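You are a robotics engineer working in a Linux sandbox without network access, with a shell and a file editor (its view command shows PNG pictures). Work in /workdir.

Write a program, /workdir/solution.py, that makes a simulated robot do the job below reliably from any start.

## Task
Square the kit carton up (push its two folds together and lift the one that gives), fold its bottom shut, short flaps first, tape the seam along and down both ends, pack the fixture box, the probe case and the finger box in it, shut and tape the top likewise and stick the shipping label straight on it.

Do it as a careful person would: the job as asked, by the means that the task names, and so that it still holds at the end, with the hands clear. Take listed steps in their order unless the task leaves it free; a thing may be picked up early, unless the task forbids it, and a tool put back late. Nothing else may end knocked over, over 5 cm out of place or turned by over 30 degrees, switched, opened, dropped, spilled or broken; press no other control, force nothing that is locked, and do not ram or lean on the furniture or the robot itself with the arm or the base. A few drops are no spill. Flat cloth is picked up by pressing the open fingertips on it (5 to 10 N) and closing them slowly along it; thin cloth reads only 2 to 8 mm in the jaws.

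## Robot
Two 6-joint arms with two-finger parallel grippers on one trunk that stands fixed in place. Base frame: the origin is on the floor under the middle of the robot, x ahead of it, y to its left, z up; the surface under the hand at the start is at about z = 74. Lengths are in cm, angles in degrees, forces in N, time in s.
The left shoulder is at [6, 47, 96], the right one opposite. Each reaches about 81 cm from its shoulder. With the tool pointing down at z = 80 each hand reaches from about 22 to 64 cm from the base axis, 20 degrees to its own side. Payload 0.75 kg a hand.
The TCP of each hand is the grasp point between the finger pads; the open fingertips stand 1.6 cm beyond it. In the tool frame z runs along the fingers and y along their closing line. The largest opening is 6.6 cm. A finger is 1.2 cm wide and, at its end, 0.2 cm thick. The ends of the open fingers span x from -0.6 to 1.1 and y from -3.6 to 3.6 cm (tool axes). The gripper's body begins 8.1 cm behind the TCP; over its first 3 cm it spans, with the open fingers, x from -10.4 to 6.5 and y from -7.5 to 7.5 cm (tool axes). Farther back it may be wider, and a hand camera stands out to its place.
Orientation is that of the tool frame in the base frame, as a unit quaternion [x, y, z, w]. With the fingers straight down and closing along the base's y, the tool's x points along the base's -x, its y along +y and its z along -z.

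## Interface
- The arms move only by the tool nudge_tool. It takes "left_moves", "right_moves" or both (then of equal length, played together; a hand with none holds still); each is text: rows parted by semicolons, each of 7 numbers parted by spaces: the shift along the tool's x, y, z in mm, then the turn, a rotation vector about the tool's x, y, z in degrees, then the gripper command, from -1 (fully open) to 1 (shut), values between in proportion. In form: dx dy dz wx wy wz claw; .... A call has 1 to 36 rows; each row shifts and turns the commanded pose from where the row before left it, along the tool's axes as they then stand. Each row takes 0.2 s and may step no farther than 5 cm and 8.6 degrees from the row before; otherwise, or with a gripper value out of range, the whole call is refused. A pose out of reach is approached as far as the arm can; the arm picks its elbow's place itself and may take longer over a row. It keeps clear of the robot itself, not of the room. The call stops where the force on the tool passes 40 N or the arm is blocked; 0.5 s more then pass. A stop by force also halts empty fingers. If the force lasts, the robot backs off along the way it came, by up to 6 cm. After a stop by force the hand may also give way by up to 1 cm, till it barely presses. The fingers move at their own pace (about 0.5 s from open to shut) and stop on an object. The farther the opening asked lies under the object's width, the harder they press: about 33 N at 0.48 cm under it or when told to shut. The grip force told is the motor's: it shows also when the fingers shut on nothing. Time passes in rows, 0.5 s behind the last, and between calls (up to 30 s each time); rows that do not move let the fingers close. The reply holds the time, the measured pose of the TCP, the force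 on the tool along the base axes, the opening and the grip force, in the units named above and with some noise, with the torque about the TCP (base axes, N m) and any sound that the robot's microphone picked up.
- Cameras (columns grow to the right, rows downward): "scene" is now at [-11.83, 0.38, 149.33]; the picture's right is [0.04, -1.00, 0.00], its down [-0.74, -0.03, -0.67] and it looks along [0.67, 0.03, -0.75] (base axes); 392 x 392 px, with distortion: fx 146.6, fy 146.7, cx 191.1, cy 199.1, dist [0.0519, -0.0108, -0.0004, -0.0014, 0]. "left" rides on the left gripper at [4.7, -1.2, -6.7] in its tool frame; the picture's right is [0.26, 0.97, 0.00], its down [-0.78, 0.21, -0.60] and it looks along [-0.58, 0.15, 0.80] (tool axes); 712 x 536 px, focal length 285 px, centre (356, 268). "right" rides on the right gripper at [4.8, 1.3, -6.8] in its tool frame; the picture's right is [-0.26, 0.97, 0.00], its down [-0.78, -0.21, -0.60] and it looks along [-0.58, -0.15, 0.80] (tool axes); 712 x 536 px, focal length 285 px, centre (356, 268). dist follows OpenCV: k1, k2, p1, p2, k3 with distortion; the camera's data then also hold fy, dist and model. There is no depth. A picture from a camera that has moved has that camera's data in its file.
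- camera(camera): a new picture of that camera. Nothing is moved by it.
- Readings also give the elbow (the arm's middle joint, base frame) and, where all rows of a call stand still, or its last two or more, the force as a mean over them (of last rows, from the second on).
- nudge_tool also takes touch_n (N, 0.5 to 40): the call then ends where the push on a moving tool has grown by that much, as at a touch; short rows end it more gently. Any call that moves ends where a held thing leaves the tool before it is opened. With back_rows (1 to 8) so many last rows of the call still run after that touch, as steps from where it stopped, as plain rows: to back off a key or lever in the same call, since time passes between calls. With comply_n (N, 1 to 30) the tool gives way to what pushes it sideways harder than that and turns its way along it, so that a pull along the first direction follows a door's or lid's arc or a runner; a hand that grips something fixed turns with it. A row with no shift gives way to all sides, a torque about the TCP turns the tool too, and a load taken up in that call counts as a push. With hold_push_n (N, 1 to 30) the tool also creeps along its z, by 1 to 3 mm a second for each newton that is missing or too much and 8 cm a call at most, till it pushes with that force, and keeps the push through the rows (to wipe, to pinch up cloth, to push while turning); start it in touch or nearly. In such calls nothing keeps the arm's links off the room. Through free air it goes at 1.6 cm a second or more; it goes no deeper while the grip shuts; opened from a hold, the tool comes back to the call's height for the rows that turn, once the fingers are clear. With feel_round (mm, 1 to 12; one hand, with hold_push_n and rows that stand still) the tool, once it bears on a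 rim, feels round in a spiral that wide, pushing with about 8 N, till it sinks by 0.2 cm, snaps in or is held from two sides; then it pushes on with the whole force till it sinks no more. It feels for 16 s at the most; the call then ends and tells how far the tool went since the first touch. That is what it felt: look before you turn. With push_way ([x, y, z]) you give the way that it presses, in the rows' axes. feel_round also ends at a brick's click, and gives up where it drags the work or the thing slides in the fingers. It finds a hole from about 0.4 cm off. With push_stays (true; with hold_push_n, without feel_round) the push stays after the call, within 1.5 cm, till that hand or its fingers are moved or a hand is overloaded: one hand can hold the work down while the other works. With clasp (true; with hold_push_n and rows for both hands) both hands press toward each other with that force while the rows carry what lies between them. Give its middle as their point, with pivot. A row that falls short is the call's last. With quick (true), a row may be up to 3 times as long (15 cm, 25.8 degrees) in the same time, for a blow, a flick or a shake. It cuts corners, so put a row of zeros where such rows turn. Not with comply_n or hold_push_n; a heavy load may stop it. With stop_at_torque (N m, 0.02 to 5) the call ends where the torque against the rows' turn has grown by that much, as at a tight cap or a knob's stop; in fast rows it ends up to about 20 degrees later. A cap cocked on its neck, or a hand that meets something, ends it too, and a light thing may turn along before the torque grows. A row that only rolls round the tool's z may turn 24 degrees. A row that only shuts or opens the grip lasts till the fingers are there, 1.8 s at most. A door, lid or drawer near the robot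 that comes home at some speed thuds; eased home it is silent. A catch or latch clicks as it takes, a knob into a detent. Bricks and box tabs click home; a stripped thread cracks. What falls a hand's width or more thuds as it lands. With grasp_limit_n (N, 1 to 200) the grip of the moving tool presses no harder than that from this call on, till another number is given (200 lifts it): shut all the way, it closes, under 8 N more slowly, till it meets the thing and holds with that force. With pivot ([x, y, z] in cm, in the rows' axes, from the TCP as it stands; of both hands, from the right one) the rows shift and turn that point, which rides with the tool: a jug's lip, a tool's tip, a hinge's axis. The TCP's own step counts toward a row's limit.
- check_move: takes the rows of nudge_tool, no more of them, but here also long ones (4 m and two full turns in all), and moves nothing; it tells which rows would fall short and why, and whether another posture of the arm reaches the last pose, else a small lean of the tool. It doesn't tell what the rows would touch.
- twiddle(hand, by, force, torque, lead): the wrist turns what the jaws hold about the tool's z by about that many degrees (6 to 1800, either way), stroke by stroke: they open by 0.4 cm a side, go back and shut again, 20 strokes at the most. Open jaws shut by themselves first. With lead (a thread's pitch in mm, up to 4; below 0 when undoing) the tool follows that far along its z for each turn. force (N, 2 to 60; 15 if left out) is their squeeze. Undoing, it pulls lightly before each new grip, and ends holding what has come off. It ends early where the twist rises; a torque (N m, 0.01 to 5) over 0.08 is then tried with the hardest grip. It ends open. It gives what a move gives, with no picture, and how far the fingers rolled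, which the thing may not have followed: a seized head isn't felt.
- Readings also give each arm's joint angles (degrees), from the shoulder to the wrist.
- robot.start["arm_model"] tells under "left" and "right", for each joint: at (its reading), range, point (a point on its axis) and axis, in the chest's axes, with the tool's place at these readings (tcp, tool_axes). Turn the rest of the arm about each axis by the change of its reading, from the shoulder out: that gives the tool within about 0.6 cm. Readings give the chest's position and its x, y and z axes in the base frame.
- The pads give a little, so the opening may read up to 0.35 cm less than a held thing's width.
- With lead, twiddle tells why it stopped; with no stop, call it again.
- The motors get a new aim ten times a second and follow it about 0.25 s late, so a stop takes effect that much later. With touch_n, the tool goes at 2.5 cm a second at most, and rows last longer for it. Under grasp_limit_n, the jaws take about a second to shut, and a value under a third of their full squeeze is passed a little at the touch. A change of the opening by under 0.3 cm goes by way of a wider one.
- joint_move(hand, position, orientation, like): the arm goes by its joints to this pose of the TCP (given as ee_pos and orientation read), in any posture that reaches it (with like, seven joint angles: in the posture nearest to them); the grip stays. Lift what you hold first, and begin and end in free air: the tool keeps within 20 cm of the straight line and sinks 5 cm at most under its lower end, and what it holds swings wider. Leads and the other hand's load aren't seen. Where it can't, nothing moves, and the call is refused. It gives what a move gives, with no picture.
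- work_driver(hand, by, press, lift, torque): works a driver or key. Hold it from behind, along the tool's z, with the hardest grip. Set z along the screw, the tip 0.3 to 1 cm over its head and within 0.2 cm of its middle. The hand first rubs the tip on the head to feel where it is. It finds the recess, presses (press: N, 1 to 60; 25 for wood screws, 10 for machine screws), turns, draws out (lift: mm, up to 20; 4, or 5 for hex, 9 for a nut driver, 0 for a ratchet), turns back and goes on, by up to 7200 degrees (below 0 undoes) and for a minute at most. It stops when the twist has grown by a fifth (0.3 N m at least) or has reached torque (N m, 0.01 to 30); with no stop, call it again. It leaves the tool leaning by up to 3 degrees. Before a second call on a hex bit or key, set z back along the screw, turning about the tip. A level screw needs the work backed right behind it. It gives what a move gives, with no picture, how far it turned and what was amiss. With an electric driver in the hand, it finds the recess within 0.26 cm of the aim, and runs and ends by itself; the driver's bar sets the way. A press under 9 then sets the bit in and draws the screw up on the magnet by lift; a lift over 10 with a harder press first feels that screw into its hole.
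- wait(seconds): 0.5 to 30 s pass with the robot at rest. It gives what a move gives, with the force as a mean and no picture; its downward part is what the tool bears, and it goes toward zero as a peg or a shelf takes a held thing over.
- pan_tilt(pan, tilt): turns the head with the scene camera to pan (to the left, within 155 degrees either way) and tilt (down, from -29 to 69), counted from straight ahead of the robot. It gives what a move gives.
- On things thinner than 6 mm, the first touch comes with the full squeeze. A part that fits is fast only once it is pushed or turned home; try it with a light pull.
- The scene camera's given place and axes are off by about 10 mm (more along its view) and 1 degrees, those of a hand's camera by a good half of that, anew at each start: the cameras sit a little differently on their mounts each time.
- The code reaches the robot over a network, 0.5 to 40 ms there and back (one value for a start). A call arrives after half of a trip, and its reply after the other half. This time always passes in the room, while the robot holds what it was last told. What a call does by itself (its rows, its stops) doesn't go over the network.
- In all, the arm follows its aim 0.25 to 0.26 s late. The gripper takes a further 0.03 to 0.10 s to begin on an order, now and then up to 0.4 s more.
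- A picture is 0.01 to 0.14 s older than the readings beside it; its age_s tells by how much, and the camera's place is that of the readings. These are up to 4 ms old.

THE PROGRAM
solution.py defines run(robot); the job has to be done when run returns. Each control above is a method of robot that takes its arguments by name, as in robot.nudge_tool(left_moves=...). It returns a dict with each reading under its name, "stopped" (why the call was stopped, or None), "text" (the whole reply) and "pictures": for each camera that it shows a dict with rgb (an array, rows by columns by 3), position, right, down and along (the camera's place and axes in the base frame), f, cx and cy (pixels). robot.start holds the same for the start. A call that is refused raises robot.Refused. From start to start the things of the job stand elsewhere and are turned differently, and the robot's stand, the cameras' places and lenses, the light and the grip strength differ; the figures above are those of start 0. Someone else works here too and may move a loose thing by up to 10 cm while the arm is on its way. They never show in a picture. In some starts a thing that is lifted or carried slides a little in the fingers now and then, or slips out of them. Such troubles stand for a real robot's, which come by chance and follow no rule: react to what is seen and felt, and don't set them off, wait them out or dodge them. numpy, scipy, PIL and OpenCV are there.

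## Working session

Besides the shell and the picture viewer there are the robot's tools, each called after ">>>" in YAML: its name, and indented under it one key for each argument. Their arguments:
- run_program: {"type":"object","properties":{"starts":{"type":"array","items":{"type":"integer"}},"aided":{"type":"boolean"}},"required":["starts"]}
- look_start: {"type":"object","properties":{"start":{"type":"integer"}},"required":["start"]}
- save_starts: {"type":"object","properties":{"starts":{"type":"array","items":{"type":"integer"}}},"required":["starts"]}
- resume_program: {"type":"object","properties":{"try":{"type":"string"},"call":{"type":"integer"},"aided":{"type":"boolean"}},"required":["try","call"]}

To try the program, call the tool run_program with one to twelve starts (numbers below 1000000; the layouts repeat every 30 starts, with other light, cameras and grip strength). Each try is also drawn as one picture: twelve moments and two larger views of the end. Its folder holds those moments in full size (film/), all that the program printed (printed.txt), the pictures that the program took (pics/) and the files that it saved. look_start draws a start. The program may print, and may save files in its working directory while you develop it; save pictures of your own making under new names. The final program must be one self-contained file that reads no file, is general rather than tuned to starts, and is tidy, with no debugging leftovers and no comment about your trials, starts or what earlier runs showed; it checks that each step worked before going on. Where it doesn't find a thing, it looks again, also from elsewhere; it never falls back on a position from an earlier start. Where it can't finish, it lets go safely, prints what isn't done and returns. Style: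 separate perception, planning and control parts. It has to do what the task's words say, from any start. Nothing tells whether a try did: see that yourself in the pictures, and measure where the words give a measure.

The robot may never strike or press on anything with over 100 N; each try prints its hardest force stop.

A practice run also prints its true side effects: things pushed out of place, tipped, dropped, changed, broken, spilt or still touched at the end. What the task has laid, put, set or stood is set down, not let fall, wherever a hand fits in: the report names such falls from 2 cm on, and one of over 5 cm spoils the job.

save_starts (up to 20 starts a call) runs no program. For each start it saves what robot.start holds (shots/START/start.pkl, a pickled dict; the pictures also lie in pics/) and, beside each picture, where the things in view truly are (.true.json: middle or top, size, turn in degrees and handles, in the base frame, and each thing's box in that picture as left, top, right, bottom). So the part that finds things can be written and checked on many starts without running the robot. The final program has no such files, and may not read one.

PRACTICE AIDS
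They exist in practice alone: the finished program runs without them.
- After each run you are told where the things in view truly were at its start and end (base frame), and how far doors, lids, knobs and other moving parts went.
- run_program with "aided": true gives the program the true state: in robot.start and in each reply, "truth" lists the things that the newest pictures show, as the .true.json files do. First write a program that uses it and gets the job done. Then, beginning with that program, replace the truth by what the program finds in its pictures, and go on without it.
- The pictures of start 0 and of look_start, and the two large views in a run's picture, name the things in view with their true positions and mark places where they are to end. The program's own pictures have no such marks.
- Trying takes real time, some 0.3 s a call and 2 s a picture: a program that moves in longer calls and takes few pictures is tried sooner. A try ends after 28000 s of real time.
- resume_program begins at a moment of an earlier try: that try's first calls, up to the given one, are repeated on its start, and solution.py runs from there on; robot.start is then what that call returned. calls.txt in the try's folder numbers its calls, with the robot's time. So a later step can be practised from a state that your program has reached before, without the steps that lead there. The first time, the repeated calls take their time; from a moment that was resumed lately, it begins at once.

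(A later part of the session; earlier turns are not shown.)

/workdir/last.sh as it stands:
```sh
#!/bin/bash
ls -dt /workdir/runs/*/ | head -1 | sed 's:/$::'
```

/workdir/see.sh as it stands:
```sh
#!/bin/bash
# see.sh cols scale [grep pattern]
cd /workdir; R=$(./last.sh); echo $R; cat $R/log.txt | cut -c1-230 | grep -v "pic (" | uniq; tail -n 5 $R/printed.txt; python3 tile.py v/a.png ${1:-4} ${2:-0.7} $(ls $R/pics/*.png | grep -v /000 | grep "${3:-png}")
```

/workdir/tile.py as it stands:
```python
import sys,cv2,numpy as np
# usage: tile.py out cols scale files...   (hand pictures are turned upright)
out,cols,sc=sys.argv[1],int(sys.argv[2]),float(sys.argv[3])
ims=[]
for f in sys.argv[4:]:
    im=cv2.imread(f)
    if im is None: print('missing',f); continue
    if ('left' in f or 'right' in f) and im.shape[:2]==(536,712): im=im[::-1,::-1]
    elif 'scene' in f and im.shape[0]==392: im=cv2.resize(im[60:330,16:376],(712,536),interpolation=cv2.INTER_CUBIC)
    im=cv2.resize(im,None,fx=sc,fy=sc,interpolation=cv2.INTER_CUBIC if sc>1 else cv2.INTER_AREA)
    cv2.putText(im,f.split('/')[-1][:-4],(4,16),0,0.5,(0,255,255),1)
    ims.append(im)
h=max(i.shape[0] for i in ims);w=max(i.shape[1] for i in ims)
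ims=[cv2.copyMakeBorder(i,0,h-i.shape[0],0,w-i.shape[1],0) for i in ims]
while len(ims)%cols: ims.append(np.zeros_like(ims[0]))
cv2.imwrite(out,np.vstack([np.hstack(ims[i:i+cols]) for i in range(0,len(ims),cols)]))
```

```bash
cd /workdir && ./see.sh 3 0.7 | grep -v '\[\['
```

```text
/workdir/runs/038_start0
   AUDIT #45 right margin 8 at [   3.   35.   84. -120.  -97.  105.] step 2
#54 bent l p[44.4 8.6 87.9] e[-0.1 0.7 -0.2] 1d F[-7 -2 0] w6.6 r p[ 45.1 -20.9 87.8] e[-0. -0.7 -0.4] 1d F[-6 4 0] w6.6 | bb=-1.4 fb=-1.4 lb=172.0 lw=85.4 rb=172.0 c[37.0, -6.1, 87.8] y-86 t90
#56 freed l p[42.3 4.2 94.2] e[ 0.2 -0.2 0. ] 0d F[-8 15 0] w6.6 r p[ 47.3 -16.5 94. ] e[-0.2 0.1 -0.1] 0d F[ -5 -11 0] w6.6 | bb=-1.4 fb=-1.4 lb=92.2 lw=90.8 rb=92.3 c[37.2, -6.5, 87.6] y-87 t90
#58 short l p[36.7 10.8 98.4] e[-0.2 0. -0.1] 0d F[ 4 -5 0] w6.6 r p[ 47. -20.8 98.2] e[-0.1 -0.1 -0.3] 0d F[8 4 0] w6.6 | bb=-1.4 fb=-1.4 lb=92.1 lw=87.7 rb=92.2 c[34.6, -7.2, 87.6] y-71 t90
   AUDIT #64 arms 3.5 apart
#64 near l p[ 49.3 -0.2 100.7] e[-0.1 -0. 0.2] 0d F[-7 7 -2] w6.6 r p[40.1 -5.9 94.6] e[-0.4 0.1 -0. ] 1d F[-3 3 12] w6.6 | bb=1.4 bt=1.5 fb=90.3 ft=-2.7 lb=92.1 lw=87.7 rb=92.2 c[35.4, -6.7, 87.6] y-70 t90
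   AUDIT #65 arms 3.6 apart
   AUDIT #66 arms 3.5 apart
#66 far l p[39.8 4.9 94.5] e[ 0.2 0.6 -0.1] 1d F[ 1 4 29] w6.6 r p[39.9 -5.9 94.5] e[-0.6 0.2 -0.1] 1d F[-2 2 19] w6.6 | bb=90.3 fb=90.3 lb=92.1 lw=87.7 rb=92.2 c[35.2, -6.8, 87.6] y-69 t90
#67 long l p[39.8 4.9 94.5] e[ 0.1 0.6 -0.1] 1d F[ 1 5 28] w6.6 r p[ 40.5 -12.4 102.6] e[-0. -0. -0.] 1d F[4 7 0] w6.6 | bb=90.3 bt=-0.9 fb=90.3 lb=92.1 lw=87.7 rb=92.2 c[35.2, -6.8, 87.6] y-69 t90
CHECKPOINT o 67
     q [ 45.  18.  97.  31.  32. -48.] [  1.  33. 103.   0.  44. -25.]
#74 lifted r p[ 48.2 -46. 80.4] e[ 0.1 -0.1 0. ] 0d F[ 0 0 -8] w2.2 | bb=90.3 bt=-1.1 fb=90.3 lb=92.1 lw=87.7 rb=92.2 c[35.1, -6.8, 87.6] y-69 t90 t[51.9, -42.3, 79.8] y26 t12
#77 up r p[ 51.5 -23.7 113.7] e[-0. -0.1 -0.1] 1d F[ 8 5 -6] w2.2 | bb=90.3 bt=-1.2 fb=90.3 ft=0.6 lb=92.1 lw=87.7 rb=92.2 c[35.1, -6.8, 87.6] y-69 t90 t[55.2, -24.9, 109.6] y8 t125
     q [ 46.  18.  97.  31.  32. -47.] [  31.   -3.  118. -158.   27.  -31.]
#78 ready l p[39.7 4.9 94.5] e[ 0.1 0.6 -0.1] 0d F[ 0 5 26] w6.6 r p[ 49.5 -18.6 107.2] e[-0. -0.2 0.1] 1d F[1 0 0] w2.2 | bb=90.3 fb=90.3 ft=0.7 lb=92.1 lw=87.7 rb=92.2 c[35.1, -6.8, 87.6] y-69 t90 t[53.1, -19.8, 103.2] y8 t126
     q [ 46.  18.  97.  31.  32. -47.] [  40.    5.  122. -150.   41.  -34.]
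CHECKPOINT t 81
```

```bash
cd /workdir; ls src runs | head -120; wc -l src/*.py
```

```text
runs:
002_start1
003_start0
005_start0
005_start1
006_start0
007_start0
008_start0
008_start3
009_start0
010_start0
011_start0
012_start0
013_start0
014_start0
015_start0
016_start0
017_start0
018_start0
019_start0
020_start0
021_start0
022_start0
023_start0
024_start0
025_start0
026_start0
027_start0
028_start0
029_start0
030_start0
031_start0
032_start0
033_start0
034_start0
035_start0
036_start0
037_start0
038_start0

src:
base0.py
base1.py
dev.py
e1.py
e10.py
e11.py
e12.py
e13.py
e14.py
e15.py
e16.py
e2.py
e3.py
e4.py
e5.py
e6.py
e7.py
e8.py
e9.py
p1_geometry.py
p2_control.py
p3_camera.py
p5_steps.py
vis0.py
  110 src/base0.py
  132 src/base1.py
  114 src/dev.py
   25 src/e1.py
   19 src/e10.py
    9 src/e11.py
   20 src/e12.py
   22 src/e13.py
   46 src/e14.py
   25 src/e15.py
   25 src/e16.py
   11 src/e2.py
   22 src/e3.py
   25 src/e4.py
   14 src/e5.py
   18 src/e6.py
   17 src/e7.py
   14 src/e8.py
   19 src/e9.py
   99 src/p1_geometry.py
  248 src/p2_control.py
   47 src/p3_camera.py
  140 src/p5_steps.py
   43 src/vis0.py
 1264 total
```

```bash
cd /workdir; cat src/p1_geometry.py src/p2_control.py
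```

```text
import cv2
import numpy as np
from scipy.optimize import least_squares
from scipy.spatial.transform import Rotation

# ======================================================================================
# Geometry: poses are 4 x 4 matrices, lengths in cm, angles in degrees, forces in N
# ======================================================================================

X, Y, Z = np.eye(3)
HANDS = ("left", "right")


class Failure(Exception):
    """A step of the job could not be done."""


def unit(v):
    v = np.asarray(v, float)
    return v / np.linalg.norm(v)


def cos(angle):
    return np.cos(np.radians(angle))


def sin(angle):
    return np.sin(np.radians(angle))


def wrap(angle, period=360.0):
    return (angle + period / 2) % period - period / 2


def heading_of(v):
    return np.degrees(np.arctan2(v[1], v[0]))


def rot(axis, angle):
    return cv2.Rodrigues(unit(axis) * np.radians(angle))[0]


def turn_of(R):
    """Rotation vector of a rotation matrix, in degrees."""
    return Rotation.from_matrix(R).as_rotvec(degrees=True)


def frame(p=(0, 0, 0), R=np.eye(3)):
    T = np.eye(4)
    T[:3, :3], T[:3, 3] = R, p
    return T


def twist(v):
    """Pose from a shift and a rotation vector."""
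    return frame(v[:3], cv2.Rodrigues(np.radians(np.asarray(v[3:6], float)))[0])


def inv(T):
    return frame(-T[:3, :3].T @ T[:3, 3], T[:3, :3].T)


def apply(T, points):
    return np.asarray(points, float) @ T[:3, :3].T + T[:3, 3]


def shifted(T, by):
    return frame(by) @ T


def about(point, axis, angle):
    """The motion that turns things about a line."""
    R, point = rot(axis, angle), np.asarray(point, float)
    return frame(point - R @ point, R)


def between(A, B, s):
    turn = twist(np.r_[0, 0, 0, s * turn_of(A[:3, :3].T @ B[:3, :3])])
    return frame(A[:3, 3] + s * (B[:3, 3] - A[:3, 3]), A[:3, :3] @ turn[:3, :3])


def distance(A, B):
    """Shift and turn that part two poses."""
    return np.linalg.norm(A[:3, 3] - B[:3, 3]), np.linalg.norm(turn_of(A[:3, :3].T @ B[:3, :3]))


def pointing(heading, dip, roll=0.0):
    """Tool axes: the fingers head that way and dip below the level; at roll 0 they close level."""
    return rot(Z, heading) @ rot(Y, dip - 90) @ np.diag([-1.0, 1.0, -1.0]) @ rot(Z, roll)


FINGERTIP = np.array([0.0, 0.0, 1.6])


def tip_at(point, R, part=FINGERTIP):
    """The tool pose with axes R that puts a part of the hand at the point."""
    return frame(np.asarray(point, float) - R @ np.asarray(part, float), R)


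# ======================================================================================
# Control: the arms' model and the motion commands
# ======================================================================================

JOINTS = [0, 1, 3, 4, 5, 6]
STIFFNESS = np.array([86, 200, 160, 49, 49, 45])  # N m per radian
FRICTION = np.array([0.35, 0.6, 0.6, 0.23, 0.22, 0.4])  # degrees that a moving joint trails
SAG = np.array([0, 0.16, 0.15, 0.8, 0.5, 0])  # degrees per N m of the arm's own weight
OPEN_WIDTH = 6.6
REACH = 58.5  # from shoulder to wrist, with the elbow still bent


class Arm:
    """Kinematics, calibration and servo state of one arm. Its poses are true poses."""

    def __init__(self, name, start):
        model = start["arm_model"][name]
        chest = frame(start["chest position"], np.array(start["chest axes"]).T)
        self.name = name
        self.side = 1 if name == "left" else -1
        self.rest = np.array(model["at"])[JOINTS]
        self.limits = np.array(model["range"])[JOINTS]
        self.points = apply(chest, np.array(model["point"])[JOINTS])
        self.axes = np.array([chest[:3, :3] @ unit(model["axis"][j]) for j in JOINTS])
        self.tool = chest @ frame(model["tcp"], Rotation.from_matrix(np.array(model["tool_axes"]).T).as_matrix())
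        upright, joints, _ = self.chain(np.zeros(6))
        self.shoulder, self.upper_arm = joints[1], joints[2] - joints[1]
        self.forearm, self.hand_length = joints[4, 2] - joints[2, 2], upright[2, 3] - joints[4, 2]
        self.offset = np.zeros(6)  # true joint angles less their readings
        self.mount = np.eye(4)  # true place of the hand's camera, in the axes of its given place
        self.read(start)
        self.sent = self.reading  # the robot's commanded pose
        self.goal = self.pose
        self.goal_angles = self.angles
        self.push = np.zeros(3)  # force that the hand is to exert
        self.contact = FINGERTIP  # where it acts, in the tool frame
        self.load = np.zeros(4)  # weight of what is held, and where it acts in the tool frame
        self.slack = np.zeros(6)  # way that each joint last moved
        self.trim = np.zeros(6)
        self.claw = -1.0

    def read(self, reply):
        def get(key):
            return np.array(reply[f"{self.name}_{key}"])
        self.reading = frame(get("ee_pos"), Rotation.from_quat(get("orientation")).as_matrix())
        self.motors = get("joint angles")[JOINTS]
        self.force, self.width = get("force"), float(get("gripper_width"))

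    @property
    def angles(self):
        return self.motors + self.offset

    @property
    def pose(self):
        return self.correction(self.motors, self.offset) @ self.reading

    def correction(self, motors, offset):
        return self.forward(motors + offset) @ inv(self.forward(motors))

    def chain(self, q):
        """Tool pose, and a point and the direction of each joint's axis."""
        T, points, axes = np.eye(4), np.empty((6, 3)), np.empty((6, 3))
        for j in range(6):
            points[j], axes[j] = apply(T, self.points[j]), T[:3, :3] @ self.axes[j]
            T = T @ about(self.points[j], self.axes[j], q[j] - self.rest[j])
        return T @ self.tool, points, axes

    def forward(self, q):
        return self.chain(q)[0]

    def postures(self, goal):
        """The two sets of joint angles, with the wrist bent either way, that bring the tool nearest to a pose."""
        wrist = goal[:3, 3] - self.hand_length * goal[:3, 2] - self.shoulder
        swing, span = heading_of(wrist), np.linalg.norm(wrist)
        upper, fore = np.linalg.norm(self.upper_arm), self.forearm
        elbow = np.degrees(np.arccos(np.clip((span ** 2 - upper ** 2 - fore ** 2) / (2 * upper * fore), -1, 1)))
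        lean = np.degrees(np.arccos(wrist[2] / span)) - heading_of([upper + fore * cos(elbow), fore * sin(elbow)])
        crook = heading_of(self.upper_arm[[2, 0]])
        R = (rot(Z, swing) @ rot(Y, lean + elbow)).T @ goal[:3, :3]
        roll, bend = heading_of(R[:, 2]), np.degrees(np.arccos(np.clip(R[2, 2], -1, 1)))
        spin = heading_of((rot(Y, -bend) @ rot(Z, -roll) @ R)[:, 0])
        way = -self.side
        return [wrap(np.array([way * swing, lean - crook, elbow + crook, way * roll + flip, bend * sign, way * spin + flip]))
                for flip, sign in ((0, 1), (180, -1))]

    def inverse(self, goal, q):
        """The joint angles for a pose that lie nearest to q."""
        return min((q + wrap(other - q) for other in self.postures(goal)), key=lambda other: abs(other - q).sum())

    def margin(self, q):
        """Degrees to the nearest joint limit, stretched elbow or straight wrist."""
        return min(*(q - self.limits[:, 0]), *(self.limits[:, 1] - q), q[2] - 15, abs(q[4]))

    def lead(self, q, push):
        """How far the motors' aim must lie off q to bear weight and friction and exert the push."""
        T, points, axes = self.chain(q)

        def torques(point, force, last=5):
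            return (np.cross(point - points, force) * axes).sum(1) / 100 * (np.arange(6) <= last)
        weight = (torques((points[1] + points[2]) / 2, 7.8 * Z, 1) + torques((points[2] + points[4]) / 2, 6.9 * Z, 2)
                  + torques(apply(T, [-0.5, 0, -12]), 7.8 * Z))
        outer = torques(apply(T, self.contact), push) + torques(apply(T, self.load[1:]), self.load[0] * Z)
        return SAG * weight + np.degrees(outer / STIFFNESS) + FRICTION * self.slack + self.trim

    def row(self, goal, push):
        """Advances the goal and gives the row that commands it."""
        q = self.inverse(goal, self.goal_angles)
        self.slack = np.clip(self.slack + (q - self.goal_angles) / 0.15, -1, 1)
        self.goal, self.goal_angles, self.push = goal, q, push
        aim = self.forward(q - self.offset + self.lead(q, push))
        shift, turn = distance(self.sent, aim)
        step = inv(self.sent) @ between(self.sent, aim, min(1, 4.9 / (shift + 1e-9), 8.5 / (turn + 1e-9)))
        numbers = np.r_[10 * step[:3, 3], turn_of(step[:3, :3])].round(3)
        self.sent = self.sent @ twist(np.r_[numbers[:3] / 10, numbers[3:]])
        return " ".join(f"{v:.3f}" for v in [*numbers, self.claw])

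    def posture_for(self, path):
        """The joint angles at the start of a path from which it is followed most safely."""
        def merit(q):
            least = self.margin(q)
            start = q
            for A, B in zip(path, path[1:]):
                count = int(max(np.divide(distance(A, B), (3, 6)))) + 1
                for k in range(count):
                    q = self.inverse(between(A, B, (k + 1) / count), q)
                    least = min(least, self.margin(q))
            return min(least, 15) - 5 * (start[4] * self.goal_angles[4] < 0)
        return max(self.postures(path[0]), key=merit)

    def raised(self, pose, height):
        """The pose lifted to at least that height, and drawn in if it would be out of reach there."""
        pose = shifted(pose, max(0, height - pose[2, 3]) * Z)
        wrist = pose[:3, 3] - self.hand_length * pose[:3, 2] - self.shoulder
        excess = np.linalg.norm(wrist[:2]) - np.sqrt(max(REACH ** 2 - wrist[2] ** 2, 0))
        return shifted(pose, -max(0, excess) * unit(wrist * [1, 1, 0]))

    def swing_to(self, end):
        """A path that runs straight in the joints' angles."""
        start = self.goal_angles
        count = int(abs(end - start).max() / 2) + 1
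        path = [self.forward(start + (end - start) * k / count) for k in range(count + 1)]
        kept = path[:1]
        for pose, after in zip(path[1:], path[2:]):
            if max(np.divide(distance(kept[-1], after), (3, 6))) > 1:
                kept.append(pose)
        return kept[1:] + path[-1:]

    def restart(self):
        """Takes up the place where a stopped call left the hand."""
        self.sent, self.goal, self.goal_angles = self.reading, self.pose, self.angles
        self.push, self.slack, self.trim = np.zeros(3), np.zeros(6), np.zeros(6)


class Motion:
    """Moves the hands along paths of poses and keeps the readings up to date."""

    def __init__(self, robot):
        self.robot = robot
        self.arms = {name: Arm(name, robot.start) for name in HANDS}
        self.left, self.right = self.arms["left"], self.arms["right"]
        self.reply = robot.start

    def call(self, control, **arguments):
        self.reply = getattr(self.robot, control)(**arguments)
        for arm in self.arms.values():
            arm.read(self.reply)
        return self.reply

    def jump(self, arm, q):
        """Moves an arm by its joints, which also makes the robot's commanded pose known. Needs free air."""
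        arm.restart()
        motors = q - arm.offset + arm.lead(q, np.zeros(3))
        arm.sent, arm.goal, arm.goal_angles = arm.forward(motors), arm.forward(q), q
        self.call("joint_move", hand=arm.name, position=arm.sent[:3, 3].tolist(), like=np.insert(motors, 2, 0).tolist(),
                  orientation=Rotation.from_matrix(arm.sent[:3, :3]).as_quat().tolist())

    def travel(self, height, **paths):
        """Brings hands, up and over at that height, to the first poses of the paths that they are to follow next."""
        ends = {}
        for name, path in paths.items():
            arm = self.arms[name]
            path = [w[0] if isinstance(w, tuple) else w for w in (path if isinstance(path, list) else [path])]
            ends[name] = path[0], arm.posture_for([arm.raised(path[0], height)] + path)
        self.move(**{name: self.arms[name].raised(self.arms[name].goal, height) for name in paths})
        for name, (_, q) in ends.items():
            if q[4] * self.arms[name].goal_angles[4] < 0:
                self.jump(self.arms[name], q)
        self.move(**{name: self.arms[name].swing_to(q) for name, (_, q) in ends.items()})
        self.move(**{name: first for name, (first, _) in ends.items()}, step=2)
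        self.settle(*(self.arms[name] for name in paths))

    def move(self, left=None, right=None, step=3.0, turn=6.0, rest=0, **options):
        """Plays the hands' paths together; gives False if the robot stopped on the way.

        A path is a waypoint or a list of them; a waypoint is a pose, or a pose and the force to exert there.
        """
        paths = {}
        for arm, path in ((self.left, left), (self.right, right)):
            if path is not None:
                path = path if isinstance(path, list) else [path]
                paths[arm] = [(arm.goal, arm.push)] + [w if isinstance(w, tuple) else (w, np.zeros(3)) for w in path]
        ticks = []
        for i in range(1, max(map(len, paths.values()))):
            legs = {arm: (path[min(i, len(path)) - 1], path[min(i, len(path) - 1)]) for arm, path in paths.items()}
            count = max(max(*np.divide(distance(A, B), (step, turn)), np.linalg.norm(np.subtract(f, g)) / 5)
                        for (A, f), (B, g) in legs.values())
            for s in np.linspace(0, 1, max(1, int(np.ceil(count - 1e-6))) + 1)[1:]:
                ticks.append({arm: (between(A, B, s), (1 - s) * np.asarray(f) + s * np.asarray(g))
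                              for arm, ((A, f), (B, g)) in legs.items()})
        ticks += ticks[-1:] * rest
        for first in range(0, len(ticks), 36):
            rows = {f"{arm.name}_moves": "; ".join(arm.row(*tick[arm]) for tick in ticks[first:first + 36])
                    for arm in paths}
            reply = self.call("nudge_tool", **rows, **options)
            if reply["stopped"] or "out of reach" in reply["text"]:
                for arm in paths:
                    arm.restart()
                return False
        return True

    def go(self, arm, path, **options):
        return self.move(**{arm.name: path}, **options)

    def set_opening(self, arm, width):
        """The opening that the fingers take with the hand's next move."""
        arm.claw = float(np.clip(1 - 2 * width / OPEN_WIDTH, -1, 1))

    def grip(self, arm, width, **options):
        self.set_opening(arm, width)
        self.go(arm, (arm.goal, arm.push), rest=3, **options)

    def settle(self, *arms, within=0.2):
        """Trims out what the servo model misses, so that free hands stand at their goals."""
        for _ in range(4):
            off = [arm for arm in arms if max(np.divide(distance(arm.pose, arm.goal), (1, 5))) > within]
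            if not off:
                return
            for arm in off:
                error = arm.goal_angles - arm.inverse(arm.pose, arm.goal_angles)
                way = np.sign(error) * (abs(error) > 0.1)
                arm.trim += np.where(way * arm.slack < 0, 0.5, 1.0) * np.clip(error, -3, 3) * abs(way)
                arm.slack = np.where(way != 0, way, arm.slack)
            self.move(**{arm.name: arm.goal for arm in off}, rest=1)

    def picture(self, camera):
        return self.robot.camera(camera=camera)["pictures"][camera]
```

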